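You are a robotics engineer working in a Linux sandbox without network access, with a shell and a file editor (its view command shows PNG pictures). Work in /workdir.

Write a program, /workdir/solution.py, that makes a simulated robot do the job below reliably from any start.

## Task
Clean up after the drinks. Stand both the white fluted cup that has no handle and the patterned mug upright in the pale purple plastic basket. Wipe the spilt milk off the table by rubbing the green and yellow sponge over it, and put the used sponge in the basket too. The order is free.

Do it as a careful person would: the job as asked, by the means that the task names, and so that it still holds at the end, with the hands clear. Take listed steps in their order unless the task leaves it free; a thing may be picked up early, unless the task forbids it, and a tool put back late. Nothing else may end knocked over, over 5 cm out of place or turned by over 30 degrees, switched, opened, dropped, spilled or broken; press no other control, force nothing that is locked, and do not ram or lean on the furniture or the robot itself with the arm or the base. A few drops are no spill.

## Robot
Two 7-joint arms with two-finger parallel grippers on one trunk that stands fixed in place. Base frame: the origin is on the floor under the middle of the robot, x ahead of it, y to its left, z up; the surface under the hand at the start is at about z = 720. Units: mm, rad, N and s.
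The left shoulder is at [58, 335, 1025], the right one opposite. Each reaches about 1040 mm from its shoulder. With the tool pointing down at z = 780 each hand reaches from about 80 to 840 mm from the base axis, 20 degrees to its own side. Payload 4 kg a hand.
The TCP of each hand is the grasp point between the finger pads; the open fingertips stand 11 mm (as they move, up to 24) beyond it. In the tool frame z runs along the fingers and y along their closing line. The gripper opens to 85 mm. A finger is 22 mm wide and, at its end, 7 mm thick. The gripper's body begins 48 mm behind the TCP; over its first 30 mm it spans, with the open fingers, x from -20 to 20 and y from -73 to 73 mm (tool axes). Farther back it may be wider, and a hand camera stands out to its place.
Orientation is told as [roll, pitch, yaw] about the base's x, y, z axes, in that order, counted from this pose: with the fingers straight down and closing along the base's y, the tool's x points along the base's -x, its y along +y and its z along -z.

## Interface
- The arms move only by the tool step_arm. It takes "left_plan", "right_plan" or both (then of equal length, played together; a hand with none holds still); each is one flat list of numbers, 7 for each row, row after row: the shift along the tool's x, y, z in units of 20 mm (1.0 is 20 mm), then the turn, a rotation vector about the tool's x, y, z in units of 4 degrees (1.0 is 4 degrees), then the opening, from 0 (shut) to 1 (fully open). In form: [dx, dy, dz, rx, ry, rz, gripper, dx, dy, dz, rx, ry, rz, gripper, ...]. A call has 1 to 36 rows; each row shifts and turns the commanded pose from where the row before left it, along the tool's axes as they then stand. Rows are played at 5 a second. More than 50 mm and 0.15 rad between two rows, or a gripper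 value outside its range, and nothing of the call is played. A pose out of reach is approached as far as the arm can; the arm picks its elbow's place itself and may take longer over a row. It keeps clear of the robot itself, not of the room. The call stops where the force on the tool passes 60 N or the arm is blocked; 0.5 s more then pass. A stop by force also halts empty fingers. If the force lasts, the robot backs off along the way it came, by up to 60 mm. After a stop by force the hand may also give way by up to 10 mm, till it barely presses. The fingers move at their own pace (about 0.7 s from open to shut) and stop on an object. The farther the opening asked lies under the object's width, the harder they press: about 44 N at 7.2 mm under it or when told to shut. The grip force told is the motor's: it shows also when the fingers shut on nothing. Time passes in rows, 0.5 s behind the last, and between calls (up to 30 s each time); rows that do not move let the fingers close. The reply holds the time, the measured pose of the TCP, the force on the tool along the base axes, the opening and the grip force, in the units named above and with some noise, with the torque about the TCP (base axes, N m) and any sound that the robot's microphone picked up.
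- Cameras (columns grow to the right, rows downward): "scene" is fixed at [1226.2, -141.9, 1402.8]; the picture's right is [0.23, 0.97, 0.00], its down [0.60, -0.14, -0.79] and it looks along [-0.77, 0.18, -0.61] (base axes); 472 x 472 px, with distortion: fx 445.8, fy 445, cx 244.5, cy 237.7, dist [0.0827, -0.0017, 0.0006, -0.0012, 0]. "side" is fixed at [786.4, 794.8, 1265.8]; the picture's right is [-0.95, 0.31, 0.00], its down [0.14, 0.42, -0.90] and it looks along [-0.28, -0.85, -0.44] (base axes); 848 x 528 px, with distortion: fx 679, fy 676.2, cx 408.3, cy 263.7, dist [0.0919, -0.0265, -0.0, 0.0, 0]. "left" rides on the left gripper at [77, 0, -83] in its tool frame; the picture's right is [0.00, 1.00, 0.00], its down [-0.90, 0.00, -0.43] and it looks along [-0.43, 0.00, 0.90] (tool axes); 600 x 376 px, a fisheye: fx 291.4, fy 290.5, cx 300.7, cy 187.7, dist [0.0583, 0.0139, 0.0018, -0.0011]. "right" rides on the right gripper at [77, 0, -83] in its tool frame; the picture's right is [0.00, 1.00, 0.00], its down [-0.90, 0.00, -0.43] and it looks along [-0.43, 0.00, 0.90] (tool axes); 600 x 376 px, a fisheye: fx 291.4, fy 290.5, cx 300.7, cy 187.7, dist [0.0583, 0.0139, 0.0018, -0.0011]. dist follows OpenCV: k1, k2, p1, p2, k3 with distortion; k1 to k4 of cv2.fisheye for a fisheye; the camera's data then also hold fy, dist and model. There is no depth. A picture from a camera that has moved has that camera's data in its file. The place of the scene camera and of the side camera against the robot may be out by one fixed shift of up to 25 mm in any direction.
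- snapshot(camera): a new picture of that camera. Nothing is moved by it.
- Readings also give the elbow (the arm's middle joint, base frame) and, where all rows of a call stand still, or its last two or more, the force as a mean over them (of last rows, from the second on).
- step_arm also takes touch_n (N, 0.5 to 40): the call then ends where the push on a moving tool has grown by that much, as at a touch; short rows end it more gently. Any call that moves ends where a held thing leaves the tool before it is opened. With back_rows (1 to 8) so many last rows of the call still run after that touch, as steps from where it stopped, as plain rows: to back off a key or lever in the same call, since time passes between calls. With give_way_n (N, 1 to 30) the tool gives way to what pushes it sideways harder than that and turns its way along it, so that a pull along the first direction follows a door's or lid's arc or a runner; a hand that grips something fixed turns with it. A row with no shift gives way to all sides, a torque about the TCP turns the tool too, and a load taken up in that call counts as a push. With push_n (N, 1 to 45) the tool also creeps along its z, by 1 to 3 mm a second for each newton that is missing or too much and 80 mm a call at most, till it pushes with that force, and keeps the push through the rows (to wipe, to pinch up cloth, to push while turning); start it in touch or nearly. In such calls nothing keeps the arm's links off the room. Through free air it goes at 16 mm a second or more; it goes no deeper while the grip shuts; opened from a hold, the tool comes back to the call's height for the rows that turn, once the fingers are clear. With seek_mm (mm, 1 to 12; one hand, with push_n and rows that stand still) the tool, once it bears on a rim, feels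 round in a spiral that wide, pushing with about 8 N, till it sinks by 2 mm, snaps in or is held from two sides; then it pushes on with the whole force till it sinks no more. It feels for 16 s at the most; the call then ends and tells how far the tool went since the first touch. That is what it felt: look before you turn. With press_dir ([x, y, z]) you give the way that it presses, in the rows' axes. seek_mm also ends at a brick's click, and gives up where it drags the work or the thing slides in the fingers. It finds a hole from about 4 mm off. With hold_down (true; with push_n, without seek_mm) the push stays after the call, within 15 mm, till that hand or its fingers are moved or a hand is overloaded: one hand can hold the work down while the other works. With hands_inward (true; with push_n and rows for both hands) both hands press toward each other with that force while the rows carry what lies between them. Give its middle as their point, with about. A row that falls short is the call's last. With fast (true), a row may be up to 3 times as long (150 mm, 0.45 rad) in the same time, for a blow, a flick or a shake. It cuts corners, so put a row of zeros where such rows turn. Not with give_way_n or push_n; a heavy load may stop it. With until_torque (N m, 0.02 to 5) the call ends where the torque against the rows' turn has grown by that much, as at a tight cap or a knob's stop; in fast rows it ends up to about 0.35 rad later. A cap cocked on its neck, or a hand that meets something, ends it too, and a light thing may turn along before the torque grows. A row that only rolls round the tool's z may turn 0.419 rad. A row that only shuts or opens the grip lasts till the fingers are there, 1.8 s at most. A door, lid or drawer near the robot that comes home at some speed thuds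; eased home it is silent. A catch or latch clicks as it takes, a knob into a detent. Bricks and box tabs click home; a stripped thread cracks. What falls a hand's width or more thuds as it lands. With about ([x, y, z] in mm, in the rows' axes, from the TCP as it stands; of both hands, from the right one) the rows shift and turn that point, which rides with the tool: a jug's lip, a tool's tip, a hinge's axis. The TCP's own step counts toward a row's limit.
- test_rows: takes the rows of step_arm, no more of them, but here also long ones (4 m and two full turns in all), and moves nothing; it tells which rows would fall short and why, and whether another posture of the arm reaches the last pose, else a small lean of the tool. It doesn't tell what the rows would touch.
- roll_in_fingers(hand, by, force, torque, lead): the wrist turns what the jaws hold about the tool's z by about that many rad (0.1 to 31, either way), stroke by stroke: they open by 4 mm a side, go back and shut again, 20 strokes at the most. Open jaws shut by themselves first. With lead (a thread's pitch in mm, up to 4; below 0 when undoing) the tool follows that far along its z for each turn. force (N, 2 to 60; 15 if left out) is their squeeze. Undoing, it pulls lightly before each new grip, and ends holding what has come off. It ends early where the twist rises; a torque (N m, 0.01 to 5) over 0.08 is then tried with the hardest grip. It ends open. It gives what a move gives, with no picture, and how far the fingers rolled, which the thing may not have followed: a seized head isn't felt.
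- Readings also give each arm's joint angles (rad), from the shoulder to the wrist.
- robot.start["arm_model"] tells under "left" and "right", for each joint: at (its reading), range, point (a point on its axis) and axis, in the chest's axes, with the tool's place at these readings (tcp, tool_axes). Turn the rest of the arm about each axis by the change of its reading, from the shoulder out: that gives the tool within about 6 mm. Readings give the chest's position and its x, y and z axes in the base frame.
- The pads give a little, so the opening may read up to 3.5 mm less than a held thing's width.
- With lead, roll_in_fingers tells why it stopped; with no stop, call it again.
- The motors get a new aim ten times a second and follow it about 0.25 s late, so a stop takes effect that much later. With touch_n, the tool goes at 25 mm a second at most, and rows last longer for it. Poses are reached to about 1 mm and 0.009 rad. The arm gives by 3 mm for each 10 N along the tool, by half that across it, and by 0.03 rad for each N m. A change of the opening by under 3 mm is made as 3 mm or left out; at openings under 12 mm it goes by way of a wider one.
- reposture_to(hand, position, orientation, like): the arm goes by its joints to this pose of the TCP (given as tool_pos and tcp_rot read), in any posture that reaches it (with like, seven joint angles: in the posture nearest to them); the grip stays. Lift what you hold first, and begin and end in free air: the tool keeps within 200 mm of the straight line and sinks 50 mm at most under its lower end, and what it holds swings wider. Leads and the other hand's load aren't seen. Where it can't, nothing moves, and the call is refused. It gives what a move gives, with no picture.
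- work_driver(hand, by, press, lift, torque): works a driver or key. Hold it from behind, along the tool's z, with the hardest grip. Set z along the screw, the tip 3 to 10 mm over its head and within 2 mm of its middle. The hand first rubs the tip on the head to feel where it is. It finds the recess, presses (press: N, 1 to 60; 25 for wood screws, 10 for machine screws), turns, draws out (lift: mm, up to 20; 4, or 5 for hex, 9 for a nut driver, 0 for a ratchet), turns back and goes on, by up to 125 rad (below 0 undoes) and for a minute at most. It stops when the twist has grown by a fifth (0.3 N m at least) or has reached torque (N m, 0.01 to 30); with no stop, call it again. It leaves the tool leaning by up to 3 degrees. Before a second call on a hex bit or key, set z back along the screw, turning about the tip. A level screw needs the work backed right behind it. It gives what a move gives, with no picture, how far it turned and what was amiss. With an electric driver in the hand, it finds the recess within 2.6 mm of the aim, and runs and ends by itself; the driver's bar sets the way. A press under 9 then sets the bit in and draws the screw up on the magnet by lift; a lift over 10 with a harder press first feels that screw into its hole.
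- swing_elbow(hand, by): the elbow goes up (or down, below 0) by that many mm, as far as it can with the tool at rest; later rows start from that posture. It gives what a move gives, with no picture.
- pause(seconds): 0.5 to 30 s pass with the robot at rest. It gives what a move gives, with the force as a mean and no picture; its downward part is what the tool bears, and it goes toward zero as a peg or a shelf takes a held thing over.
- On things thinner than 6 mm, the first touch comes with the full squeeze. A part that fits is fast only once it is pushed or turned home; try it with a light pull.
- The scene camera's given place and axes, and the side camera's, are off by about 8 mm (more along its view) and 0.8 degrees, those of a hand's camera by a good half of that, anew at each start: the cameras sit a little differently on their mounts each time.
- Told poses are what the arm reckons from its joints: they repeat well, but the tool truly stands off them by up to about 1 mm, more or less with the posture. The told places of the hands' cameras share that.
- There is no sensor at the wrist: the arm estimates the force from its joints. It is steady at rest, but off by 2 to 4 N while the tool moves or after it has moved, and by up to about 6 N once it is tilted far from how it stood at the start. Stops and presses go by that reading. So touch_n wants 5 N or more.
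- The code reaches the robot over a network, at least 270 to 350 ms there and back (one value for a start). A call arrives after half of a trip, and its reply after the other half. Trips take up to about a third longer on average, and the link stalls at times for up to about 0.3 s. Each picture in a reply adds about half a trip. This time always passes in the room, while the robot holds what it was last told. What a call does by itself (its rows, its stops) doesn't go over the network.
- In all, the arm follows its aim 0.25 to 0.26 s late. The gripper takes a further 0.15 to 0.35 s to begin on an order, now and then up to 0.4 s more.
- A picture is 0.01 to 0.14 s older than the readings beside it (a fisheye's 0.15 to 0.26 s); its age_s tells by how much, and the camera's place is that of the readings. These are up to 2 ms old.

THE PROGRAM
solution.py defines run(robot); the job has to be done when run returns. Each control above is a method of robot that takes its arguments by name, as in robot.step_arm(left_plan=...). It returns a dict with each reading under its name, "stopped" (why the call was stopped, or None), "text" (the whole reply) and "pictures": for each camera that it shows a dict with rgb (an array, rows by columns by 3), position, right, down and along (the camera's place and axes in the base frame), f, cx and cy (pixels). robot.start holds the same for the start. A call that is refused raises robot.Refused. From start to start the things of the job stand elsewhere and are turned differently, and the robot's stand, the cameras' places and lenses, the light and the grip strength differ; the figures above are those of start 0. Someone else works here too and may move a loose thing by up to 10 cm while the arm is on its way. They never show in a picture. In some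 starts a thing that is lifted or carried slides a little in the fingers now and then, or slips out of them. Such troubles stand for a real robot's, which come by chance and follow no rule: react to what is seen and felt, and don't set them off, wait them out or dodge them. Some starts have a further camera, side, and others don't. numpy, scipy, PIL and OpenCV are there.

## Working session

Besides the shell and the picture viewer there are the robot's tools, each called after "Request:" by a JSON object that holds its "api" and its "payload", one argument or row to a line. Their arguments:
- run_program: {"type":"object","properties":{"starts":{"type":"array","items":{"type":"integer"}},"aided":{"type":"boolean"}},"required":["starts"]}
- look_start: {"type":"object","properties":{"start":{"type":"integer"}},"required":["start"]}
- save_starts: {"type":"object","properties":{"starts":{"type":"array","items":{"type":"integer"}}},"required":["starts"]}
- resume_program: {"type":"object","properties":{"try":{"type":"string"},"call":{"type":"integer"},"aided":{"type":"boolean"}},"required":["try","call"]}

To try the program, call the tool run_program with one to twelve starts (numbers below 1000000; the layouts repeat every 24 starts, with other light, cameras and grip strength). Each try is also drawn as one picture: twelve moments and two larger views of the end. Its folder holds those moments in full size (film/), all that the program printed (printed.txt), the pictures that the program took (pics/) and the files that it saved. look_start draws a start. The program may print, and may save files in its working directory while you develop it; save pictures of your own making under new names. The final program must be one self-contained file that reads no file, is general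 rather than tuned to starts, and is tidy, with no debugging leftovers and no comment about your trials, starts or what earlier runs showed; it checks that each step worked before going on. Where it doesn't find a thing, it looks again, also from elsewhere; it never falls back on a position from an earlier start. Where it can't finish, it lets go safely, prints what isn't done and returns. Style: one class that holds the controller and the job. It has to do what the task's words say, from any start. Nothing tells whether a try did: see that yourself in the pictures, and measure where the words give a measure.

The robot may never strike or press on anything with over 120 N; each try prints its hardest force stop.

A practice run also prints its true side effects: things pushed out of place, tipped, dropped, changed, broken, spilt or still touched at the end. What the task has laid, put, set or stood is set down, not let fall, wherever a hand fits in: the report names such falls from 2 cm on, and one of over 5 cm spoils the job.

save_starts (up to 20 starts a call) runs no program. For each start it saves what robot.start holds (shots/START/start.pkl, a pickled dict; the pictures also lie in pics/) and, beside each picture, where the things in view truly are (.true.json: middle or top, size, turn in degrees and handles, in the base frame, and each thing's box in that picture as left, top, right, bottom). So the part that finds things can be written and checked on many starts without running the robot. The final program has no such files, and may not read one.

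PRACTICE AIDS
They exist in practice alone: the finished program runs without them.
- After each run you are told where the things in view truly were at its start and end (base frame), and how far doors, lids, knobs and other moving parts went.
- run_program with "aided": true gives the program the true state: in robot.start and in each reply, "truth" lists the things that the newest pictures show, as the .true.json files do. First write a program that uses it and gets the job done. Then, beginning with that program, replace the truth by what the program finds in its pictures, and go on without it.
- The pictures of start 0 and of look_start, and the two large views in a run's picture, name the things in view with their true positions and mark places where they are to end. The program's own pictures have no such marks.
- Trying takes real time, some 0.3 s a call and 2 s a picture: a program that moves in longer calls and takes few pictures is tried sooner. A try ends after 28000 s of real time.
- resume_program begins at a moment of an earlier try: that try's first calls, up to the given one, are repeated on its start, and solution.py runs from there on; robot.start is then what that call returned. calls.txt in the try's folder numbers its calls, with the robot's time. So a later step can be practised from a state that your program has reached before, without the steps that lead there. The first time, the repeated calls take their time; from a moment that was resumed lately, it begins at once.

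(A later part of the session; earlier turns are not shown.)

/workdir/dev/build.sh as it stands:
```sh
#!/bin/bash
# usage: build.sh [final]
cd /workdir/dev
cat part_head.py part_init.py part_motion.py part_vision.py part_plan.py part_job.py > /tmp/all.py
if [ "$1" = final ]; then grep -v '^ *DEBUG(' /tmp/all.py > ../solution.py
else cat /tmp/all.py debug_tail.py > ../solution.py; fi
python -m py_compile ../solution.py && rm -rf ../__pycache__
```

```bash
cd /workdir; dev/build.sh final; wc solution.py; sed -n 1,420p solution.py
```

```text
 1255  8045 69451 solution.py
"""Clean up after the drinks: cup and mug into the basket, wipe up the milk, sponge into the basket.

Lengths are in mm and angles in rad, in the robot's base frame; heights count from the table top.
A hand pose is (x, y, z, heading, lean): the fingers lean from straight down toward the heading,
they close level and across it, and the hand's camera is on the upper side.
"""
import collections
import functools
import itertools

import cv2
import numpy as np
from scipy.optimize import least_squares, minimize
from scipy.spatial import cKDTree
from scipy.spatial.transform import Rotation

TABLE = 720.0
WORKSPACE = (200.0, 1060.0, -480.0, 480.0)
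SEEN_FROM_ALL_SIDES = (292.0, *WORKSPACE[1:])

# The robot.
SIDE = {"left": 1, "right": -1}
SHOULDER = np.array([58.0, 335.0, 1025.0])
UPPER_ARM, FOREARM, WRIST_TO_TCP = 421.0, 314.5, 309.5
FINGERS_DOWN = np.diag([-1.0, 1.0, -1.0])
FULL_OPENING = 85.0
FELL_SHORT = "the arm fell short of its aim"
CAMERA = (77.0, -83.0)  # along the tool's x and z
MOUNT_SPREAD = np.array([3.0, 3.0, 3.0, 0.005, 0.005, 0.005])

# The things, and the kinds of shape that they take when they have fallen over.
LYING = {f"{name} lying at {tilt} degrees": (name, np.radians(tilt)) for name in ("cup", "mug") for tilt in (0, 14, 28, 42)}
FALLEN = {"basket": [], **{name: [kind for kind in LYING if name in kind] for name in ("cup", "mug")},
          "sponge": ["upturned sponge", "sponge on edge", "sponge on end"]}
LIP_RADIUS, LIP_WIDTH = 36.7, 4.2
LIP_HEIGHT = {"cup": 74.5, "mug": 86.0}
PROFILE = {"cup": ([0, 6, 15, 28, 42, 52, 62, 75], [21, 26, 32, 36, 36, 34, 33.5, 36.7]),  # heights, radii
           "mug": ([0, 5, 12, 25, 40, 55, 70, 86], [24, 31, 36, 39, 38, 35.5, 33.5, 36.7])}
HANDLE = np.array([[46.0, 71.0], [54.0, 70.0], [62.0, 65.0], [67.0, 56.0], [68.0, 45.0], [63.0, 32.0]])
SPONGE = {"sponge": (48, 33, 32), "upturned sponge": (48, 33, 32),  # half length, half width, height
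          "sponge on edge": (48, 16, 66), "sponge on end": (33, 16, 96)}
BASKET_RIM = np.array([165.0, 128.0, 88.0])
BASKET_FLOOR = np.array([146.0, 107.0, 3.0])
BASKET_CORNER, BASKET_HANDLE_RISE = 40.0, 15.0

# How they are handled.
GRASP_HEIGHT = {"cup": 49.0, "mug": 59.0, "sponge": 32.0, "upturned sponge": 32.0, "sponge on edge": 40.0, "sponge on end": 65.0}
GRASP_HEIGHT |= {kind: 3 + max((GRASP_HEIGHT[name] - height) * np.sin(tilt) + radius * np.cos(tilt)
                               for height, radius in zip(*PROFILE[name])) for kind, (name, tilt) in LYING.items()}
GRASP_OPENING = {kind: 0.82 * SPONGE[kind][1] if kind in SPONGE else 56.0 for kind in GRASP_HEIGHT}
LIFT, CARRY = 130.0, 150.0  # over where a thing is taken, and over where it is set down
MOST_SLIDE = 48.0  # so far a thing can slide in the fingers and still be held
HEADINGS = np.radians(np.arange(-210, 211, 10))
LEANS = np.radians([0, 8, 16, 24, 30, 36, 42, 48, 54])
STAND_UP_LEANS = np.radians([-45, -35, -25, -15, -5, 5])
WIPE_LEAN, WIPE_FORCE, WIPE_PASSES, WIPE_MARGINS = np.radians(25), 7.0, 6, (29, 18, 8)
HOOK_OPENING = 45.0
TRIES = 6


def wrap(angle):
    return (angle + np.pi) % (2 * np.pi) - np.pi


def unit(angle):
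    return np.stack([np.cos(angle), np.sin(angle)], -1)


def at_height(xy, height):
    xy = np.asarray(xy, float)
    return np.concatenate([xy, np.broadcast_to(TABLE + height, xy.shape[:-1])[..., None]], -1)


def to_base(points, place):
    """Points given in a thing's own frame, for the thing at place (x, y, z of its foot, yaw)."""
    place = np.asarray(place, float)[..., None, :]
    c, s = np.cos(place[..., 3]), np.sin(place[..., 3])
    x, y, z = points.T[:3]
    return place[..., :3] + np.stack([c * x - s * y, s * x + c * y, z + 0 * c], -1)


def to_own(xy, place):
    offset = np.asarray(xy, float)[..., :2] - place[:2]
    return np.stack([offset @ unit(place[3]), offset @ unit(place[3] + np.pi / 2)], -1)


def rounded_rectangle(half_x, half_y, corner, height, spacing):
    """Points along a level outline and their outward normals."""
    inner = np.array([half_x, half_y]) - corner
    hubs = inner * np.array([[1, 1], [-1, 1], [-1, -1], [1, -1], [1, 1]])
    points, normals = [], []
    for k in range(4):
        arc = unit((k + np.linspace(0, 1, max(2, int(1.57 * corner / spacing)), endpoint=False)) * np.pi / 2)
        out = unit((k + 1) * np.pi / 2)
        side = np.linspace(hubs[k], hubs[k + 1], int(np.linalg.norm(hubs[k + 1] - hubs[k]) / spacing), endpoint=False)
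        points += [hubs[k] + corner * arc, side + corner * out]
        normals += [arc, np.tile(out, (len(side), 1))]
    points, normals = np.concatenate(points), np.concatenate(normals)
    return np.c_[points, np.full(len(points), height)], np.c_[normals, np.zeros(len(points))]


def plane(region, cell, height):
    """A grid of points on a level plane; rows run along x and columns along y."""
    x0, x1, y0, y1 = region
    return at_height(np.stack(np.meshgrid(np.arange(x0, x1, cell), np.arange(y0, y1, cell), indexing="ij"), -1), height)


def around(xy, half):
    return xy[0] - half, xy[0] + half, xy[1] - half, xy[1] + half


def disc(radius):
    return cv2.getStructuringElement(cv2.MORPH_ELLIPSE, (2 * radius + 1, 2 * radius + 1))


def blur(image, sigma):
    return cv2.GaussianBlur(image, (0, 0), sigma)


def lattice(*axes):
    """Every combination of the rows of these arrays, joined along the last axis."""
    axes = [np.asarray(axis, float).reshape(len(axis), -1) for axis in axes]
    indices = np.meshgrid(*(np.arange(len(axis)) for axis in axes), indexing="ij")
    return np.concatenate([axis[index] for axis, index in zip(axes, indices)], -1)


def tool_axes(poses):
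    heading, lean = poses[..., 3], poses[..., 4]
    ahead, c, s = unit(heading), np.cos(lean)[..., None], np.sin(lean)[..., None]
    x, z = np.concatenate([ahead * c, s], -1), np.concatenate([ahead * s, -c], -1)
    return np.stack([x, np.cross(z, x), z], -1)


def shifted(poses, ahead=0.0, left=0.0, up=0.0):
    poses = np.array(poses, float)
    poses[..., :2] += np.asarray(ahead)[..., None] * unit(poses[..., 3])
    poses[..., :2] += np.asarray(left)[..., None] * unit(poses[..., 3] + np.pi / 2)
    poses[..., 2] += up
    return poses


def lookout(poses):
    """The poses, moved so that the camera has the spot of the table below them just above its picture's middle."""
    lean, height = poses[..., 4], poses[..., 2] - TABLE
    c, s = np.cos(lean), np.sin(lean)
    ahead, above = CAMERA[0] * c + CAMERA[1] * s, CAMERA[0] * s - CAMERA[1] * c
    return shifted(poses, ahead=-ahead - (height + above) * np.tan(lean - np.radians(15)))


def righted(kind, lean, turn):
    """The lean at which a lying vessel is upright that was taken at this lean, turned by 0 or pi against the hand."""
    return lean + np.copysign(np.pi / 2 - LYING[kind][1], np.cos(turn))


def crowding(clearance):
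    """The cost of passing so near to something."""
    return np.where(clearance < 2, np.inf, (np.maximum(24 - clearance, 0) / 10) ** 2)


class CleanUp:
    """Finds the things with the hand cameras, plans each move clear of the rest, and checks every step."""

    def __init__(self, robot):
        self.robot = robot
        self.reading = robot.start
        self.opening = {hand: FULL_OPENING for hand in SIDE}
        self.mount = {hand: np.zeros(6) for hand in SIDE}
        self.aim, self.pose = {}, {}
        self.active = None
        self.held = None
        self.hold = None  # the held thing's foot (ahead, left, up) and turn against the hand, and the lean that it needs
        self.places, self.kind = {}, {name: name for name in FALLEN}
        self.milk, self.wiped = None, False
        self.clutter = np.zeros((0, 3))
        self.on_table = []
        for hand in SIDE:
            self.take_measured_pose(hand)

    # ------------------------------------------------------------------ moving

    def gap(self, hand):
        return self.reading[hand + "_finger_gap"]

    def measured(self, hand):
        axes = Rotation.from_euler("xyz", self.reading[hand + "_tcp_rot"]).as_matrix() @ FINGERS_DOWN
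        return np.array(self.reading[hand + "_tool_pos"], float), axes

    def take_measured_pose(self, hand):
        position, axes = self.aim[hand] = self.measured(hand)
        arm = position - SHOULDER * [1, SIDE[hand], 1]
        wound = np.arctan2(arm[1], arm[0]) - SIDE[hand] * self.reading[hand + "_joint angles"][6]
        heading = wound + wrap(np.arctan2(axes[0, 1], -axes[1, 1]) - wound)
        self.pose[hand] = np.r_[position, heading, np.arctan2(axes[:2, 2] @ unit(heading), -axes[2, 2])]

    def rows(self, hand, poses, step):
        """The rows of step_arm that lead through the poses, and the pose at the end of each."""
        rows, passed, start = [], [], self.pose[hand]
        position, axes = self.aim[hand]
        for goal in poses:
            count = max(np.linalg.norm((goal - start)[:3]) / step, np.linalg.norm((goal - start)[3:]) / 0.13, 1)
            for pose in np.linspace(start, goal, int(np.ceil(count)) + 1)[1:]:
                turn = Rotation.from_matrix(axes.T @ tool_axes(pose)).as_rotvec()
                parts = int(np.linalg.norm(turn) / 0.145) + 1
                for _ in range(parts):
                    shift = (pose[:3] - position) @ axes / parts
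                    rows.append([*shift / 20, *turn / parts / np.radians(4), self.opening[hand] / FULL_OPENING])
                    passed.append(pose)
                    axes = axes @ Rotation.from_rotvec(turn / parts).as_matrix()
                position = pose[:3]
            start = goal
        return rows, passed

    def play(self, paths, step=42.0, **options):
        """Moves the hands through their poses together; tells why they stopped early, or None."""
        plans = {hand: self.rows(hand, poses, step) for hand, poses in paths.items()}
        length = max(len(rows) for rows, _ in plans.values())
        for hand, (rows, passed) in plans.items():
            passed += passed[-1:] * (length - len(rows))
            rows += [[0.0] * 6 + rows[-1][6:]] * (length - len(rows))
        for first in range(0, length, 36):
            chunk = {hand + "_plan": np.ravel(rows[first:first + 36]).tolist() for hand, (rows, _) in plans.items()}
            self.reading = self.robot.step_arm(**chunk, **options)
            stopped = self.reading["stopped"]
            for hand, (_, passed) in plans.items():
                pose = self.pose[hand] = passed[first:first + 36][-1]
                self.aim[hand] = pose[:3], tool_axes(pose)
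                position, axes = self.measured(hand)
                error = np.linalg.norm(position - pose[:3]) + 150 * np.linalg.norm(axes - tool_axes(pose))
                if stopped or "push_n" in options or error > 8:
                    self.take_measured_pose(hand)
                if error > 25 and not stopped and "push_n" not in options:
                    stopped = FELL_SHORT
            if stopped:
                return stopped
        return None

    def move(self, hand, *poses, **options):
        stopped = self.play({hand: poses}, **options)
        if stopped == FELL_SHORT:
            stopped = self.play({hand: poses[-1:]}, step=15.0)
        if stopped:
            raise RuntimeError(stopped)

    def feel(self, hand, pose, force=8.0):
        """Goes slowly to the pose or to the first touch; tells how far short of the pose the hand is."""
        way = pose - self.pose[hand]
        creep = np.linspace(pose - way * min(28 / (np.linalg.norm(way[:3]) + 1), 1), pose, 11)
        stopped = self.play({hand: creep}, step=10.0, touch_n=force)
        if stopped == FELL_SHORT:
            raise RuntimeError(stopped)
        if self.held and not self.grips():
            raise RuntimeError(f"the {self.held} left the fingers")
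        return np.linalg.norm(self.pose[hand][:3] - pose[:3]) if stopped else 0.0

    def set_opening(self, hand, opening):
        self.opening[hand] = opening
        self.play({hand: [self.pose[hand]] * 3})

    def rise(self, hand):
        """Goes straight up until the hand, and what it holds, is above everything on the table."""
        height = TABLE + LIFT + (-self.hold[2] if self.held and hand == self.active else GRASP_HEIGHT["sponge"])
        if self.pose[hand][2] < height - 5:
            self.move(hand, shifted(self.pose[hand], up=height - self.pose[hand][2]), step=25.0)

    @staticmethod
    def slack(hand, poses):
        """How far the arm, with its elbow up, is from its limits and from a straight wrist (about in rad)."""
        _, closing, fingers = np.moveaxis(tool_axes(poses), -1, 0)
        arm = poses[..., :3] - WRIST_TO_TCP * fingers - SHOULDER * [1, SIDE[hand], 1]
        span = np.linalg.norm(arm, axis=-1)
        azimuth = np.arctan2(arm[..., 1], arm[..., 0])
        at_wrist = np.arccos(np.clip((span ** 2 + FOREARM ** 2 - UPPER_ARM ** 2) / (2 * span * FOREARM), -1, 1))
        dip = at_wrist - np.arcsin(arm[..., 2] / span)
        _, across, forearm = np.moveaxis(tool_axes(np.stack([azimuth] * 4 + [np.pi / 2 - dip], -1)), -1, 0)
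        hinge = np.cross(fingers, forearm)
        bend = np.arccos((fingers * forearm).sum(-1))
        twist = np.arctan2((fingers * across).sum(-1), (hinge * across).sum(-1))
        roll = np.arctan2((np.cross(closing, hinge) * fingers).sum(-1), (closing * hinge).sum(-1))
        roll = poses[..., 3] - azimuth + wrap(roll - poses[..., 3] + azimuth)
        return np.min([(724 - span) / 100, (span - 290) / 100, bend - 0.25, 1.95 - bend,
                       2.0 - np.abs(twist), 2.6 - np.abs(roll)], axis=0)

    def route(self, hand, start, goal, loaded):
        """The shortest way through one more pose that keeps the posture sound, and whether it does."""
        middle = (start + goal) / 2
        shoulder = SHOULDER[:2] * [1, SIDE[hand]]
        outward = (middle[:2] - shoulder) / np.linalg.norm(middle[:2] - shoulder)
        spots = [middle[:2], start[:2], goal[:2], *(shoulder + np.outer([450, 550, 650, 750], outward))]
        leans = [middle[4]] if loaded else [middle[4], start[4], goal[4], 0.0]
        vias = lattice(spots, [middle[2]], np.linspace(start[3], goal[3], 5), leans).reshape(-1, 5)
        paths = np.concatenate([np.linspace(start, vias, 12), np.linspace(vias, goal, 12)])
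        slack = self.slack(hand, paths)
        lack = np.maximum(min(slack[0, 0], slack[-1, 0], 0.05) - slack.min(0), 0)
        length = np.linalg.norm(np.diff(paths, axis=0) * [1, 1, 1, 300, 300], axis=-1).sum(0)
        best = (length + 10000 * lack).argmin()
        return [vias[best], goal], lack[best] < 0.08

    def untangle(self, hand):
        """Brings an arm that has folded the wrong way back to its elbow-up posture."""
        joints = self.reading[hand + "_joint angles"]
        if max(abs(joints[0]), abs(joints[4])) < 2.2 and abs(joints[2]) < 1.7 and min(joints[1], joints[5]) > 0:
            return
        self.play({hand: [shifted(self.pose[hand], up=max(1000 - self.pose[hand][2], 0))]})
        pose = np.array([520.0, 330.0 * SIDE[hand], 1060.0, 0.0, 0.0])
        orientation = Rotation.from_matrix(tool_axes(pose) @ FINGERS_DOWN).as_euler("xyz")
        self.reading = self.robot.reposture_to(hand=hand, position=pose[:3].tolist(), orientation=orientation.tolist(),
                                               like=[0.0, 0.4, 0.0, 1.4, 0.0, 1.35, 0.0])
        self.take_measured_pose(hand)

    def go(self, goals):
        """Takes empty hands to their goals together."""
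        stopped = self.play({hand: self.route(hand, self.pose[hand], goal, False)[0] for hand, goal in goals.items()})
        if stopped and stopped != FELL_SHORT:
            raise RuntimeError(stopped)

    def park(self, hands):
        rest = {hand: np.array([460.0, 560.0 * SIDE[hand], 1040.0, 0.0, 0.0]) for hand in hands}
        rest = {hand: pose for hand, pose in rest.items() if np.linalg.norm(self.pose[hand][:3] - pose[:3]) > 30}
        for hand in rest:
            self.rise(hand)
        if rest:
            self.go(rest)

    def travel(self, hand, goal):
        """Takes a hand to a pose above the things, with the other arm out of its way."""
        self.park(set(SIDE) - {hand})
        if hand != self.active:
            self.untangle(hand)
        self.active = hand
        self.rise(hand)
        if not np.allclose(self.pose[hand], goal):
            self.move(hand, *self.route(hand, self.pose[hand], goal, bool(self.held))[0])

    # ------------------------------------------------------------------ cameras

    def make_view(self, hand, picture):
        """A picture with the channels that are searched and a mask of what the own fingers leave free."""
        view = dict(picture, hand=hand)
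        u, _, v = np.linalg.svd(np.array([picture["right"], picture["down"], picture["along"]], float).T)
        view["axes"] = u @ v
        rgb = picture["rgb"].astype(np.float32)
        red, green, blue = np.moveaxis(rgb, 2, 0)
        view["grey"] = rgb.mean(2)
        view["light"] = np.log(view["grey"] + 10)
        view["pale"] = np.float32(view["light"] > np.percentile(view["light"], 20) + 0.6)
        view["cream"] = view["grey"] + blur(3 * ((red + green) / 2 - blue), 0.7)
        view["green"] = blur(3 * (green - np.maximum(red, blue)) / (view["grey"] + 20), 0.7)
        view["vivid"] = blur(3 * (green - blue) / (view["grey"] + 20), 0.7)
        nearby = cv2.dilate(view["vivid"], np.ones((31, 31)))  # for where yellow is burnt out to white
        view["yellowish"] = np.float32(np.where(green > 240, nearby, view["vivid"]) > 0.45)
        view["warm"] = blur(np.log((red + 10) / (blue + 10)), 0.7)
        view["free"] = np.ones(red.shape, np.float32)
        shut = 1 - self.gap(hand) / FULL_OPENING
        finger = (np.array([[85, 37], [140, 37], [215, 100], [280, 200], [60, 200]])
                  - shut * np.array([[110, 25], [100, 25], [90, 25], [70, 0], [100, 0]]))
        for sign in (1, -1):
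            cv2.fillPoly(view["free"], [np.int32(finger * [sign, 1] + [view["cx"], view["cy"]])], 0)
        view["free"][-22:] = 0
        return view

    def look(self, hand):
        view = self.make_view(hand, self.robot.snapshot(camera=hand)["pictures"][hand])
        if self.held and hand == self.active:
            return self.without(view, [to_base(self.surface(self.kind[self.held]), self.held_place(self.pose[hand]))], 8)
        return view

    def camera_frame(self, view, mount=None):
        mount = self.mount[view["hand"]] if mount is None else mount
        axes = view["axes"]
        return view["position"] + axes @ mount[:3], axes @ Rotation.from_rotvec(mount[3:]).as_matrix()

    def project(self, view, points):
        origin, axes = self.camera_frame(view)
        x, y, z = np.moveaxis(((points - origin) @ axes).astype(np.float32), -1, 0)
        radius = np.hypot(x, y) + 1e-6
        angle = np.minimum(np.arctan2(radius, z), 1.5)
        k = [float(value) for value in view["dist"]]
        if view.get("model") == "fisheye":
            t = angle * angle
            scale = angle * (1 + t * (k[0] + t * (k[1] + t * (k[2] + t * k[3])))) / radius
        else:
            slope = np.tan(np.minimum(angle, 0.9))
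            scale = slope * (1 + slope ** 2 * (k[0] + slope ** 2 * k[1])) / radius
        return np.stack([view["cx"] + view["f"] * scale * x, view["cy"] + view["fy"] * scale * y], -1)

    @staticmethod
    def at_pixels(view, pixels, *channels):
        """The values of the picture's channels at an array of pixels; 'free' is zero outside the picture."""
        table = pixels.reshape(-1, *pixels.shape[-2:]).astype(np.float32)
        return [cv2.remap(view[name], table, None, cv2.INTER_LINEAR,
                          borderMode=cv2.BORDER_CONSTANT if name == "free" else cv2.BORDER_REPLICATE
                          ).reshape(pixels.shape[:-1]) for name in channels]

    def sample(self, view, points, *channels):
        return self.at_pixels(view, self.project(view, points), *channels)

    def without(self, view, clouds, margin=4):
        """The view with the outlines of these point clouds masked out."""
        free = view["free"].copy()
        for cloud in clouds:
            hull = cv2.convexHull(np.int32(np.round(self.project(view, cloud))))
            cv2.fillPoly(free, [hull], 0)
            cv2.polylines(free, [hull], True, 0, 2 * margin)
        return dict(view, free=free)

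    def calibrate(self, views):
        """Finds how the hand cameras sit on their mounts, by making the views agree on the table's grain."""
        cell, half, reach = 2.0, 12, 8
        grid = plane(WORKSPACE, cell, 0.0)
        grain, usable = [], []
        for view in views:
            light, free = self.sample(view, grid, "light", "free")
            grain.append(blur(light, 1.0) - blur(light, 4.0))
            square = np.ones((2 * (half + reach) + 1,) * 2, np.uint8)
            usable.append(cv2.erode(np.uint8(free > 0.99), square, borderValue=0))
        pairs = []
        for a, b in itertools.combinations(range(len(views)), 2):
            matches = []
            for i, j in np.argwhere((usable[a] & usable[b])[::16, ::16]) * 16:
                wide = half + reach
```

View /workdir/runs/028_start52/film.png

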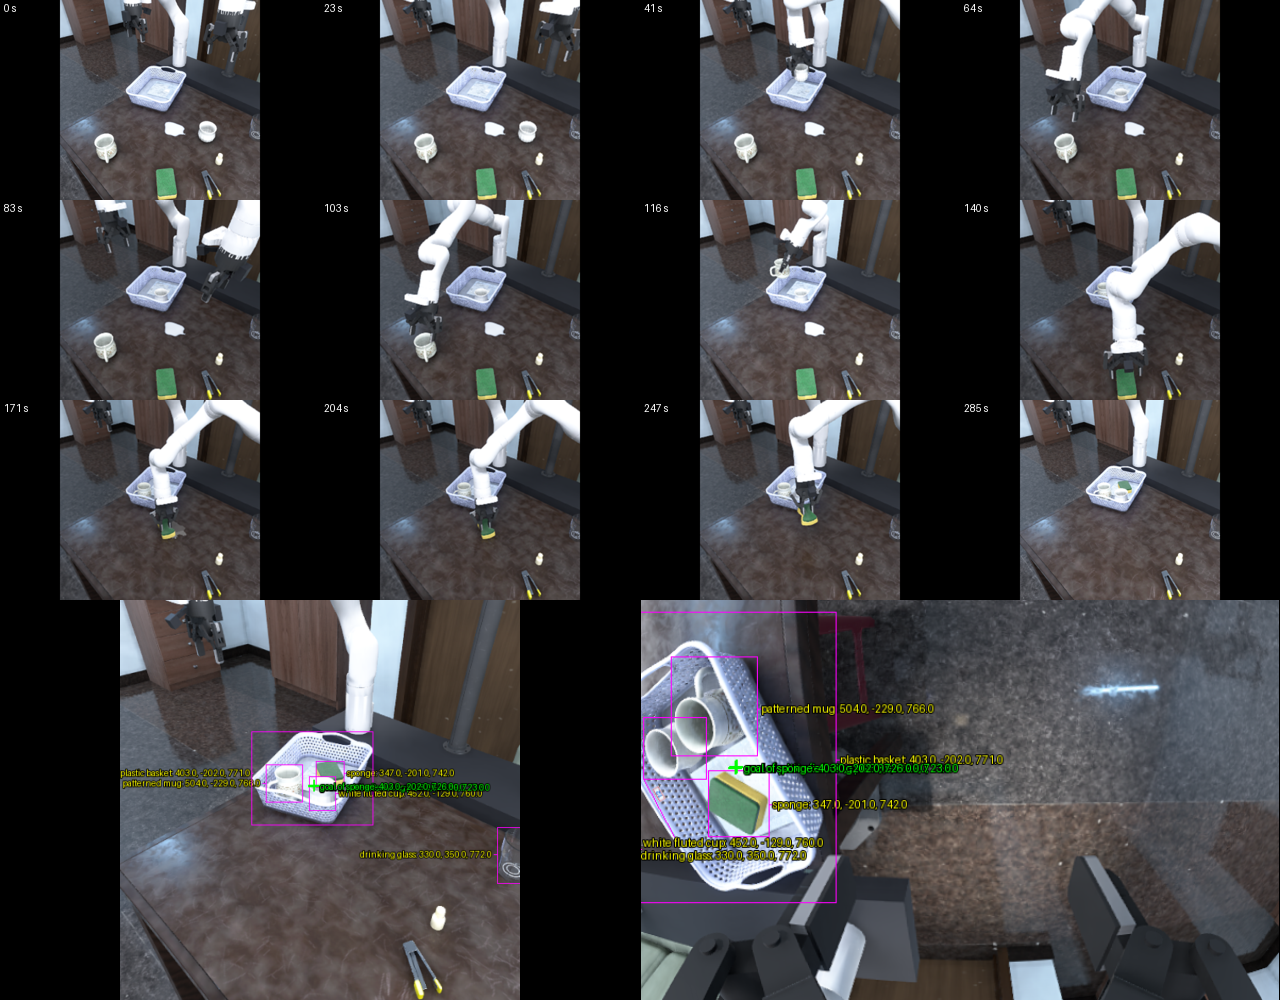

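```bash
cd /workdir; sed -n 420,830p solution.py
```

```text
                wide = half + reach
                fit = cv2.matchTemplate(grain[b][i - wide:i + wide + 1, j - wide:j + wide + 1],
                                        grain[a][i - half:i + half + 1, j - half:j + half + 1], cv2.TM_CCOEFF_NORMED)
                u, v = np.unravel_index(fit.argmax(), fit.shape)
                if fit[u, v] < 0.6 or min(u, v) == 0 or max(u, v) == 2 * reach:
                    continue
                before, after = fit[[u - 1, u], [v, v - 1]], fit[[u + 1, u], [v, v + 1]]
                sharpness = 2 * fit[u, v] - before - after
                if sharpness.min() > 0.03:
                    shift = np.array([u, v]) - reach + (after - before) / (2 * sharpness)
                    matches.append([grid[i, j], grid[i, j] + cell * np.r_[shift, 0]])
            if matches:
                frames = [self.camera_frame(views[k]) for k in (a, b)]
                pairs.append([(views[k], (points - origin) @ axes)
                              for k, points, (origin, axes) in zip((a, b), np.swapaxes(matches, 0, 1), frames)])
        if not pairs:
            return

        def mounts(x):
            return dict(zip(SIDE, x.reshape(2, 6) * MOUNT_SPREAD))

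        def on_table(view, rays, x):
            origin, axes = self.camera_frame(view, mounts(x)[view["hand"]])
            rays = rays @ axes.T
            return origin[:2] + rays[:, :2] * (TABLE - origin[2]) / rays[:, 2:]

        def mismatch(x):
            return np.concatenate([on_table(*a, x) - on_table(*b, x) for a, b in pairs])

        x = np.zeros(12)
        for tolerance in (4.0, 2.0, 1.0, 1.0):
            weight = 1 / (1 + (mismatch(x) ** 2).sum(1, keepdims=True) / tolerance ** 2)
            x = least_squares(lambda y: np.r_[(mismatch(y) * weight).ravel(), y], x, max_nfev=4).x
        self.mount.update(mounts(x))

    # ------------------------------------------------------------------ shapes

    @staticmethod
    @functools.cache
    def outline(name):
        """The top edge by which an upright thing is recognised, with its normals."""
        if name in LIP_HEIGHT:
            return rounded_rectangle(LIP_RADIUS, LIP_RADIUS, LIP_RADIUS, LIP_HEIGHT[name], 2.0)
        if name == "sponge":
            return rounded_rectangle(*SPONGE[name][:2], 6.0, SPONGE[name][2] - 2.5, 2.0)
        points, normals = rounded_rectangle(*BASKET_RIM[:2], BASKET_CORNER, BASKET_RIM[2], 4.0)
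        level = np.abs(points[:, 1]) > 60
        return points[level], normals[level]

    @staticmethod
    @functools.cache
    def surface(kind):
        """Points on a thing's surface, in its own frame; a lying vessel's lip points along x."""
        if kind in SPONGE:
            length, width, top = SPONGE[kind]
            rings = [(1, height) for height in np.linspace(2, top, top // 12 + 1)] + [(0.7, top), (0.3, top)]
            return np.concatenate([rounded_rectangle(size * length, size * width, 4.0, height, 5.0)[0] for size, height in rings])
        if kind == "basket":
            rings = [rounded_rectangle(*size[:2], BASKET_CORNER, size[2], 6.0)[0]
                     for size in np.linspace(BASKET_FLOOR, BASKET_RIM - [8, 8, 0], 13)]
            rim = rounded_rectangle(*BASKET_RIM[:2], BASKET_CORNER, BASKET_RIM[2], 6.0)[0]
            rim[:, 2] += BASKET_HANDLE_RISE * np.clip(1.5 - np.abs(rim[:, 1]) / 50, 0, 1)
            return np.concatenate(rings + [rim, rim * [0.965, 1, 1]])
        name, tilt = LYING.get(kind, (kind, None))
        body = np.concatenate([rounded_rectangle(r, r, r, height, 6.0)[0] for height, r in zip(*PROFILE[name])])
        if kind in LYING:
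            body = Rotation.from_euler("y", np.pi / 2 - tilt).apply(body - [0, 0, GRASP_HEIGHT[name]])
            return body - [0, 0, body[:, 2].min()]
        handle = [np.c_[HANDLE[:, 0] + dx, np.full(len(HANDLE), dy), HANDLE[:, 1] + dz]
                  for dx, dy, dz in ((0, 5, 0), (0, -5, 0), (5, 0, 0), (0, 0, 5))]
        return np.concatenate([body, *handle]) if name == "mug" else body

    def cloud(self, name):
        return to_base(self.surface(self.kind[name]), self.places[name])

    # ------------------------------------------------------------------ finding things

    def candidates(self, name, views, region, count=3):
        """The places in a region where the views' edges best follow the thing's outline."""
        (points, normals), channel = self.outline(name), "green" if name == "sponge" else "light"
        cell = 4.0 if name == "basket" else 2.0
        half = int(np.linalg.norm(points[:, :2], axis=1).max() / cell) + 2
        grid = plane(np.add(region, half * cell * np.array([-1, 1, -1, 1])), cell, points[0, 2])
        edges = np.zeros((3, *grid.shape[:2]), np.float32)
        for view in views:
            image, free = self.sample(view, grid, channel, "free")
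            free = cv2.erode(np.float32(free > 0.99), disc(1))
            slope = np.array(np.gradient(blur(image, 0.8)))
            edges[:2] += free * slope / (np.hypot(*slope) + 0.06)
            edges[2] += free
        found = []
        for yaw in [0.0] if name in LIP_HEIGHT else np.radians(np.arange(0, 180, 4)):
            cells = np.int32(np.round(to_base(points, [0, 0, 0, yaw])[:, :2] / cell)) + half
            kernel = np.zeros((3, 2 * half + 1, 2 * half + 1), np.float32)
            weights = np.c_[-to_base(normals, [0, 0, 0, yaw])[:, :2], np.ones(len(cells))] / len(cells)
            np.add.at(kernel, (slice(None), cells[:, 0], cells[:, 1]), weights.T)
            along_x, along_y, seen = (cv2.matchTemplate(e, k, cv2.TM_CCORR) for e, k in zip(edges, kernel))
            score = (along_x + along_y) / (seen + 0.15 * len(views))
            for _ in range(count):
                i, j = np.unravel_index(score.argmax(), score.shape)
                found.append((score[i, j], *grid[i + half, j + half, :2], TABLE, yaw))
                cv2.circle(score, (int(j), int(i)), int(30 / cell), -1, -1)
        best = []
        for _, *place in sorted(found, reverse=True):
            if len(best) < count and all(np.hypot(*(place[:2] - other[:2])) > 25 for other in best):
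                best.append(np.array(place))
        return best

    def coloured_share(self, kind, views, points):
        """For each point, the share of the views that show the colour of such a thing there."""
        total, seen = np.zeros((2, *points.shape[:-1]))
        for view in views:
            coloured, free = self.sample(view, points, "yellowish" if kind in SPONGE else "pale", "free")
            total += free * coloured
            seen += free
        return total / np.maximum(seen, 1)

    def fallen_candidates(self, kind, views, region):
        """The places in a region, among those that look the right colour, where a fallen thing's silhouette fits best."""
        grid = plane(region, 15.0, 28.0)
        coloured = cv2.morphologyEx(np.uint8(self.coloured_share(kind, views, grid) > 0.7), cv2.MORPH_CLOSE, np.ones((3, 3)))
        spots = grid[coloured > 0] - [0, 0, 28.0]
        others = [place[:2] for name, place in self.places.items() if name not in kind and name != "basket"]
        spots = [spot for spot in spots if all(np.hypot(*(spot[:2] - other)) > 45 for other in others)]

        middle = (self.surface(kind)[:, 0].min() + self.surface(kind)[:, 0].max()) / 2

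        def placed(centre):
            return np.r_[centre[:2] - middle * unit(centre[3]), centre[2:]]

        def score(centre, width=3.5):
            return self.agreement(self.edge_contrast(kind, views, placed(centre), width))
        best = []
        centres = [np.r_[spot, yaw] for spot in spots for yaw in np.radians([0, 135, 270, 45])]
        for centre in sorted(centres, key=lambda centre: -score(centre, 7.0)):
            if len(best) < 5 and all(np.hypot(*(centre - other)[:2]) > 30 for other in best):
                best.append(centre)
        shifts = lattice([-9, 0, 9], [-9, 0, 9], [0]).reshape(-1, 3)
        turned = [max(lattice(centre[:3] + shifts, yaws).reshape(-1, 4), key=score)
                  for centre in best for yaws in np.radians(np.arange(0, 360, 18)).reshape(4, -1)]
        return [placed(centre + [0, 0, 0, flip]) for centre in sorted(turned, key=score)[-4:] for flip in (0, np.pi)]

    def edge_pixels(self, kind, view, place, width):
        """Pixels just inside and just outside a thing's top edge (a lip has two) or, if it has fallen, its silhouette."""
        if kind in FALLEN:
            points, normals = self.outline(kind)
            points, normals = to_base(points, place), to_base(normals, [0, 0, 0, place[3]])
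            pixel = np.linalg.norm(points.mean(0) - view["position"]) / view["f"]
            step = width * max(pixel, 1.5 if kind == "basket" else 0.8)
            offsets = [-step, step] + ([step - LIP_WIDTH, -step - LIP_WIDTH] if kind in LIP_HEIGHT else [])
            return self.project(view, points + np.multiply.outer(offsets, normals))
        projected = self.project(view, to_base(self.surface(kind), place))
        hull = cv2.convexHull(np.float32(projected))[:, 0]
        along = np.cumsum(np.linalg.norm(hull - np.roll(hull, 1, 0), axis=1))
        marks = np.linspace(0, along[-1], 60, endpoint=False)
        pixels = np.stack([np.interp(marks, along, axis, period=along[-1] + 1e-6) for axis in hull.T], -1)
        normals = (np.roll(pixels, -1, 0) - np.roll(pixels, 1, 0))[:, ::-1] * [1, -1]
        if kind not in SPONGE:
            pixels = projected[cKDTree(projected).query(pixels)[1]]
        step = width * max(along[-1] / 200, 1)
        return pixels + np.multiply.outer([-step, step], normals / (np.linalg.norm(normals, axis=1, keepdims=True) + 1e-6))

    def edge_contrast(self, kind, views, place, width=1.5):
        """The drop across the thing's edge at each of its points in each view; NaN where a view doesn't show it."""
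        if kind in SPONGE:
            channel, scale = "green" if kind == "sponge" else "vivid", 1.5
        else:
            channel, scale = "cream" if kind in LYING else "grey", 150
        drops = []
        for view in views:
            image, free = self.at_pixels(view, self.edge_pixels(kind, view, place, width), channel, "free")
            drops.append(np.where(free.min(0) > 0.99, (image[::2] - image[1::2]).max(0) / scale, np.nan))
        return np.array(drops)

    @staticmethod
    def agreement(drops):
        """About the share of the edge in view that is there."""
        return np.nansum(np.clip(drops / 0.15, -1, 1)) / (np.isfinite(drops).sum() + 2)

    def refine(self, kind, views, place, free_height=False):
        """Moves the thing's edge onto the pictures'; gives the place, the share of the edge found and the share seen."""
        scale = np.diag([2.0, 2.0, 3.0, 0.015 if kind == "basket" else 0.04 if kind in FALLEN else 0.12])
        scale = scale[[True, True, free_height, kind not in LIP_HEIGHT]]
        simplex = np.r_[np.zeros((1, len(scale))), np.eye(len(scale))]
        for width in (2.5, 1.2):
            def loss(x):
                drops = self.edge_contrast(kind, views, place + x @ scale, width)
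                return -np.nansum(drops) / (np.isfinite(drops).sum() + 10)
            options = {"initial_simplex": simplex, "xatol": 0.05, "fatol": 1.0, "maxfev": 120}
            place = place + minimize(loss, simplex[0], method="Nelder-Mead", options=options).x @ scale
        drops = self.edge_contrast(kind, views, place)
        return place, self.agreement(drops), np.isfinite(drops).mean(1).sum()

    def handle_direction(self, views, place):
        """Where the mug's handle stands out as a bright ridge, and how clearly."""
        yaws = np.radians(np.arange(0, 360, 3))
        places = np.c_[np.tile(place[:3], (len(yaws), 1)), yaws]
        ridge = np.concatenate([np.insert(HANDLE[:5], 1, side, axis=1) for side in (0, -11, 11)])
        total, seen = np.zeros(len(yaws)), np.zeros(len(yaws))
        for view in views:
            light, free = (a.reshape(len(yaws), 3, -1) for a in self.sample(view, to_base(ridge, places), "light", "free"))
            free = free.min(1) > 0.99
            total += (np.clip(light[:, 0] - light[:, 1:].max(1), -0.3, 1) * free).sum(1)
            seen += free.sum(1)
        score = total / (seen + len(views))
        score = score + (np.roll(score, 1) + np.roll(score, -1)) / 2
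        return wrap(yaws[score.argmax()]), score.max() / 2

    def fit(self, kind, views, place, least=0.72):
        """How well the views show a thing of this kind near the place (0 if they don't), and its refined place."""
        place, found, seen = self.refine(kind, views, place, free_height=kind in FALLEN)
        foot = TABLE + (0.0 if kind == "basket" else self.foot_height(kind, place))
        if found < least or seen < (0.4 if kind in FALLEN else 0.7):
            return 0.0, None
        if abs(place[2] - foot) > (5.5 if kind in LIP_HEIGHT else 18):
            return 0.0, None
        if kind not in FALLEN and self.coloured_share(kind, views, to_base(self.surface(kind), [place])).mean() < 0.6:
            return 0.0, None
        return found, self.refine(kind, views, np.r_[place[:2], foot, place[3]])[0]

    def detect(self, kinds, views, region):
        """The kind and the place of the thing that fits best in the region, or None."""
        search = functools.cache(lambda kind: (self.candidates if kind in FALLEN else self.fallen_candidates)(kind, views, region))
        fits = [(*self.fit(kind, views, place), kind) for kind in kinds for place in search(kinds[1] if kind in LYING else kind)]
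        found, place, kind = max(fits, key=lambda fit: fit[0], default=(0, None, None))
        return (kind, place) if found else None

    def bare_end(self, views, place):
        """The basket's place, turned so that its x axis points away from the warm white paper on its floor."""
        floor = to_base(lattice(np.r_[-100:-35:4, 40:105:4], np.arange(-48, 49, 4), [5]).reshape(-1, 3), place)
        ahead = to_own(floor, place)[:, 0] > 0
        total, seen = np.zeros(len(floor)), np.zeros(len(floor))
        for view in views:
            warm, free = self.sample(view, floor, "warm", "free")
            sight = view["position"] - floor
            at_rim = to_own(floor + sight * (BASKET_RIM[2] + BASKET_HANDLE_RISE) / sight[:, 2:], place)
            free = (free > 0.99) & (np.abs(at_rim) < BASKET_RIM[:2] - 16).all(-1)
            if min(free[ahead].sum(), free[~ahead].sum()) > 30:
                total += free * (warm - (warm[free & ahead].mean() + warm[free & ~ahead].mean()) / 2)
                seen += free
        if not seen.any():
            return None
        return place if total[ahead].sum() < 0 else np.r_[place[:3], wrap(place[3] + np.pi)]

    def white_patches(self, views, region):
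        """The sharp-edged white patches that all views put on the same spot of the table, the clearest first;
        each with the width of its broadest part."""
        grid = plane(region, 2.0, 0.5)
        clouds = [self.cloud(name) for name in self.places]
        layers = []
        for view in views:
            light, free = self.sample(self.without(view, clouds, 2), grid, "light", "free")
            layers.append(np.where(free > 0.99, light - np.percentile(view["light"], 35), np.nan))
        layers = np.sort(layers, axis=0)
        seen = np.isfinite(layers).sum(0)
        low, high = (np.nan_to_num(np.take_along_axis(layers, np.int64(seen * share)[None], 0)[0]) for share in (0.25, 0.6))
        count, labels = cv2.connectedComponents(np.uint8(low > 0.8))
        patches = []
        for label in range(1, count):
            patch = np.uint8(labels == label)
            inside = patch - cv2.erode(patch, disc(2)) > 0
            outside = (cv2.dilate(patch, disc(3)) - cv2.dilate(patch, disc(1)) > 0) & (seen > 0)
            if 8 < patch.sum() < 8000 and outside.any():
                edge = np.median(low[inside]) - np.median(high[outside])
                width = 4 * cv2.distanceTransform(patch, cv2.DIST_L2, 3).max()
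                if edge > 0.4:
                    patches.append((edge * width, grid[patch > 0], width))
        return [patch[1:] for patch in sorted(patches, key=lambda patch: -patch[0])]

    def find_milk(self, views):
        """Notes the spill, or what is still white of it; tells whether any white is seen."""
        if self.milk is None:
            self.milk = next((points for points, width in self.white_patches(views, WORKSPACE) if width > 45), None)
            return self.milk is not None
        known = cKDTree(self.milk)
        white = [points for points, _ in self.white_patches(views, around(self.milk.mean(0), 130.0))
                 if known.query(points)[0].min() < 6]
        self.milk = np.concatenate([self.milk] + [points[known.query(points)[0] > 3] for points in white])
        return bool(white)

    def changed_area(self, before, after, points):
        """The area round these points of the table that differs between two views from the same pose."""
        grid = plane(around(points.mean(0), 100.0), 2.0, 0.5)
        (first, free), (second, free_too) = (self.sample(view, grid, "light", "free") for view in (before, after))
        usable = cv2.erode(np.uint8(free * free_too > 0.99), disc(2)) > 0
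        near = cKDTree(points).query(grid)[0] < 15
        change = blur(second - first, 1.5)
        return 4.0 * (np.abs(change - np.median(change[usable]))[usable & near] > 0.07).sum() if usable.any() else 0.0

    def find_clutter(self, views):
        """Points where nearly all views see something that is neither the table nor a thing of the job."""
        clouds = [self.cloud(name) for name in self.places] + ([] if self.milk is None else [self.milk])
        marked = []
        for view in views:
            odd = np.zeros(view["free"].shape, bool)
            for channel, limit in ((blur(view["light"], 0.7) - 2, 0.33), (view["warm"] + 2, 0.2)):
                odd |= np.abs(channel - cv2.medianBlur(np.uint8(np.clip(channel * 64, 0, 255)), 51) / 64) > limit
            marked.append(dict(self.without(view, clouds), odd=np.float32(cv2.dilate(np.uint8(odd), disc(1)))))
        points = []
        for height in np.arange(5.0, 120.0, 10.0):
            grid = plane(SEEN_FROM_ALL_SIDES, 4.0, height)
            odd, free = np.swapaxes([self.sample(view, grid, "odd", "free") for view in marked], 0, 1) > 0.5
            points.append(grid[(free.sum(0) >= 3) & ((odd & free).sum(0) > 0.8 * free.sum(0))])
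        points = np.concatenate(points)
        if len(points) and clouds:
            points = points[cKDTree(np.concatenate(clouds)[:, :2]).query(points[:, :2])[0] > 20]
        if len(points):
            points = points[cKDTree(points).query_ball_point(points, 12.0, return_length=True) >= 5]
        return points

    # ------------------------------------------------------------------ planning

    @staticmethod
    def hand_spheres(gap):
        """The hand as spheres (x, y, z, radius) in the tool's frame."""
        y, tip = gap / 2, np.sqrt(57.15 ** 2 - (gap / 2 - 4.9) ** 2) - 32
        finger = np.array([[7, y + 3.5, tip - 4, 4.5], [7, y + 3.5, tip - 16, 4.5], [7, y + 5, tip - 28, 6],
                           [6, y + 14, tip - 42, 9], [11, y + 24, tip - 52, 9], [9, y / 2 + 43, tip - 72, 11]])
        body = [[0, 0, -100, 39], [0, 45, -95, 22], [0, -45, -95, 22], [0, 0, -150, 44], [0, 0, -200, 48],
                [0, 0, -255, 48], [0, 0, -310, 55], [55, 0, -110, 22], [88, 0, -100, 30], [-52, 0, -115, 18]]
        return np.concatenate([finger * [a, b, 1, 1] for a in (1, -1) for b in (1, -1)] + [body])

    def obstacles(self, but=None):
        return np.concatenate([self.cloud(name) for name in self.places if name != but])

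    def nearness(self, centres, radii, obstacles):
        """The cost of spheres (along the last but one axis) for coming near known things and the vaguer clutter."""
        costs = []
        for points in (obstacles, self.clutter):
            distance = cKDTree(points).query(centres, distance_upper_bound=np.max(radii) + 25)[0]
            costs.append(crowding((distance - radii).min(-1)))
        return costs[0] + np.minimum(costs[1], 6.0)

    def hand_cost(self, hand, poses, gap, obstacles, lift=LIFT):
        """The cost of going down to each pose from above: infinite if out of reach or blocked."""
        slack = np.minimum(self.slack(hand, poses), self.slack(hand, shifted(poses, up=lift)))
        cost = np.where(slack < 0, np.inf, (np.maximum(0.3 - slack, 0) / 0.25) ** 2 + 4 * poses[..., 4] ** 2)
        valid = poses[np.isfinite(cost)]
        if len(valid):
            spheres = self.hand_spheres(gap)
            centres = valid[:, None, :3] + spheres[:, :3] @ np.swapaxes(tool_axes(valid), 1, 2)
            above_table = (centres[..., 2] - spheres[:, 3]).min(1) - TABLE
            swept = np.concatenate([centres + [0, 0, up] for up in (0, 22, 44)], 1)
            near = self.nearness(swept, np.tile(spheres[:, 3], 3), obstacles)
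            cost[np.isfinite(cost)] += np.where(above_table < 2, np.inf, near)
        return cost

    def thing_cost(self, name, places, obstacles):
        return self.nearness(to_base(self.surface(self.kind[name])[::2], places), 0.0, obstacles)

    def in_basket(self, name, place=None):
        place = self.places.get(name) if place is None else place
        if place is None or "basket" not in self.places:
            return False
        return (np.abs(to_own(place, self.places["basket"])) < BASKET_FLOOR[:2]).all()

    def foot_height(self, kind, place):
        if not self.in_basket(kind, place):
            return 0.0
        return BASKET_FLOOR[2] + (5.0 if kind in SPONGE else 0.0)

    def basket_spots(self, name):
        """Where a thing may be set down in the basket: vessels side by side at the bare end and the sponge opposite,
        or wherever there is most room if those spots are taken."""
        others = np.reshape([place[:2] for other, place in self.places.items() if other not in (name, "basket")], (-1, 2))
        usual = ([-75, -55], [-20, 0, 20]) if name == "sponge" else ([70, 80, 90], [-60, -51, 51, 60])
        for along, across in (usual, ([-85, -40, 0, 40, 85], [-55, 0, 55])):
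            spots = to_base(lattice(along, across, [0]).reshape(-1, 3), self.places["basket"])
            room = np.linalg.norm(spots[:, None, :2] - others, axis=-1).min(1, initial=200.0)
            if room.max() > 90:
                break
        return spots[room > min(90, room.max() - 10)] + [0, 0, self.foot_height(name, spots[0])]

    def table_spots(self, name):
        """Free spots, amid those where things have stood, from which one arm can carry on with upright fingers."""
        hull = cv2.convexHull(np.float32(self.on_table))
        spots = np.array([spot for spot in plane(WORKSPACE, 30.0, 0.0).reshape(-1, 3)
                          if cv2.pointPolygonTest(hull, tuple(spot[:2]), True) > -20])
        taken = np.concatenate([self.obstacles(name), self.clutter] + ([] if self.milk is None else [self.milk]))
        room = np.minimum(cKDTree(taken[:, :2]).query(spots[:, :2])[0], 110)
        goal = self.milk.mean(0) if name == "sponge" and self.milk is not None else self.basket_spots(name).mean(0)
        shoulders = SHOULDER[:2] * [[1, 1], [1, -1]]
        reach = np.maximum(np.linalg.norm(spots[:, None, :2] - shoulders, axis=-1),
                           np.linalg.norm(goal[:2] - shoulders, axis=-1) - 100).min(1)
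        score = room - np.maximum(reach - 660, 0) - 0.03 * np.linalg.norm(spots - goal, axis=1)
        usable = (room > 55) & ~np.array([self.in_basket(name, spot) for spot in spots])
        return spots[usable][np.argsort(-score[usable])[:10]]

    def pick_options(self, hand, name):
        """Grasps by lean and by variant, with their costs."""
        kind, place, obstacles = self.kind[name], self.places[name], self.obstacles(name)
        if kind in LIP_HEIGHT:
            headings, skews, setbacks = lattice(HEADINGS, [0], [0]).reshape(-1, 3).T
        else:
            soft = (np.radians([-12, 0, 12]), [0, 18]) if kind in SPONGE else ([0], [0])
            headings, skews, setbacks = lattice(wrap(place[3]) + np.arange(-2, 3) * np.pi, *soft).reshape(-1, 3).T
        poses = lattice(LEANS, [place[:3] + [0, 0, GRASP_HEIGHT[kind]]], headings + skews)[:, 0][..., [1, 2, 3, 4, 0]]
        poses = shifted(poses, ahead=-setbacks, up=-4 * np.sin(poses[..., 4]) * (kind in SPONGE))
        if kind == "mug":
            cloud = self.cloud(name)
            obstacles = np.concatenate([obstacles, cloud[np.linalg.norm(cloud[:, :2] - place[:2], axis=1) > 42]])
        cost = self.hand_cost(hand, poses, FULL_OPENING, obstacles) + setbacks / 18 + 7 * np.abs(skews)
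        return poses, cost + 0.1 * np.abs(poses[..., 3] - self.pose[hand][3])

    def drop_options(self, hand, name, spots, leans, offset, turns):
        """Poses (by lean, spot and heading) that set a thing, whose foot is offset from the hand, on the spots;
        and their costs (by lean, turn, spot and heading) for the turns that it may have against the hand."""
        obstacles = self.obstacles(name)
        poses = shifted(lattice(leans, spots, HEADINGS)[..., [1, 2, 3, 4, 0]], *-np.asarray(offset))
        yaws = np.radians(np.arange(0, 360, 10))
        fit = self.thing_cost(name, lattice(spots, yaws), obstacles)
```

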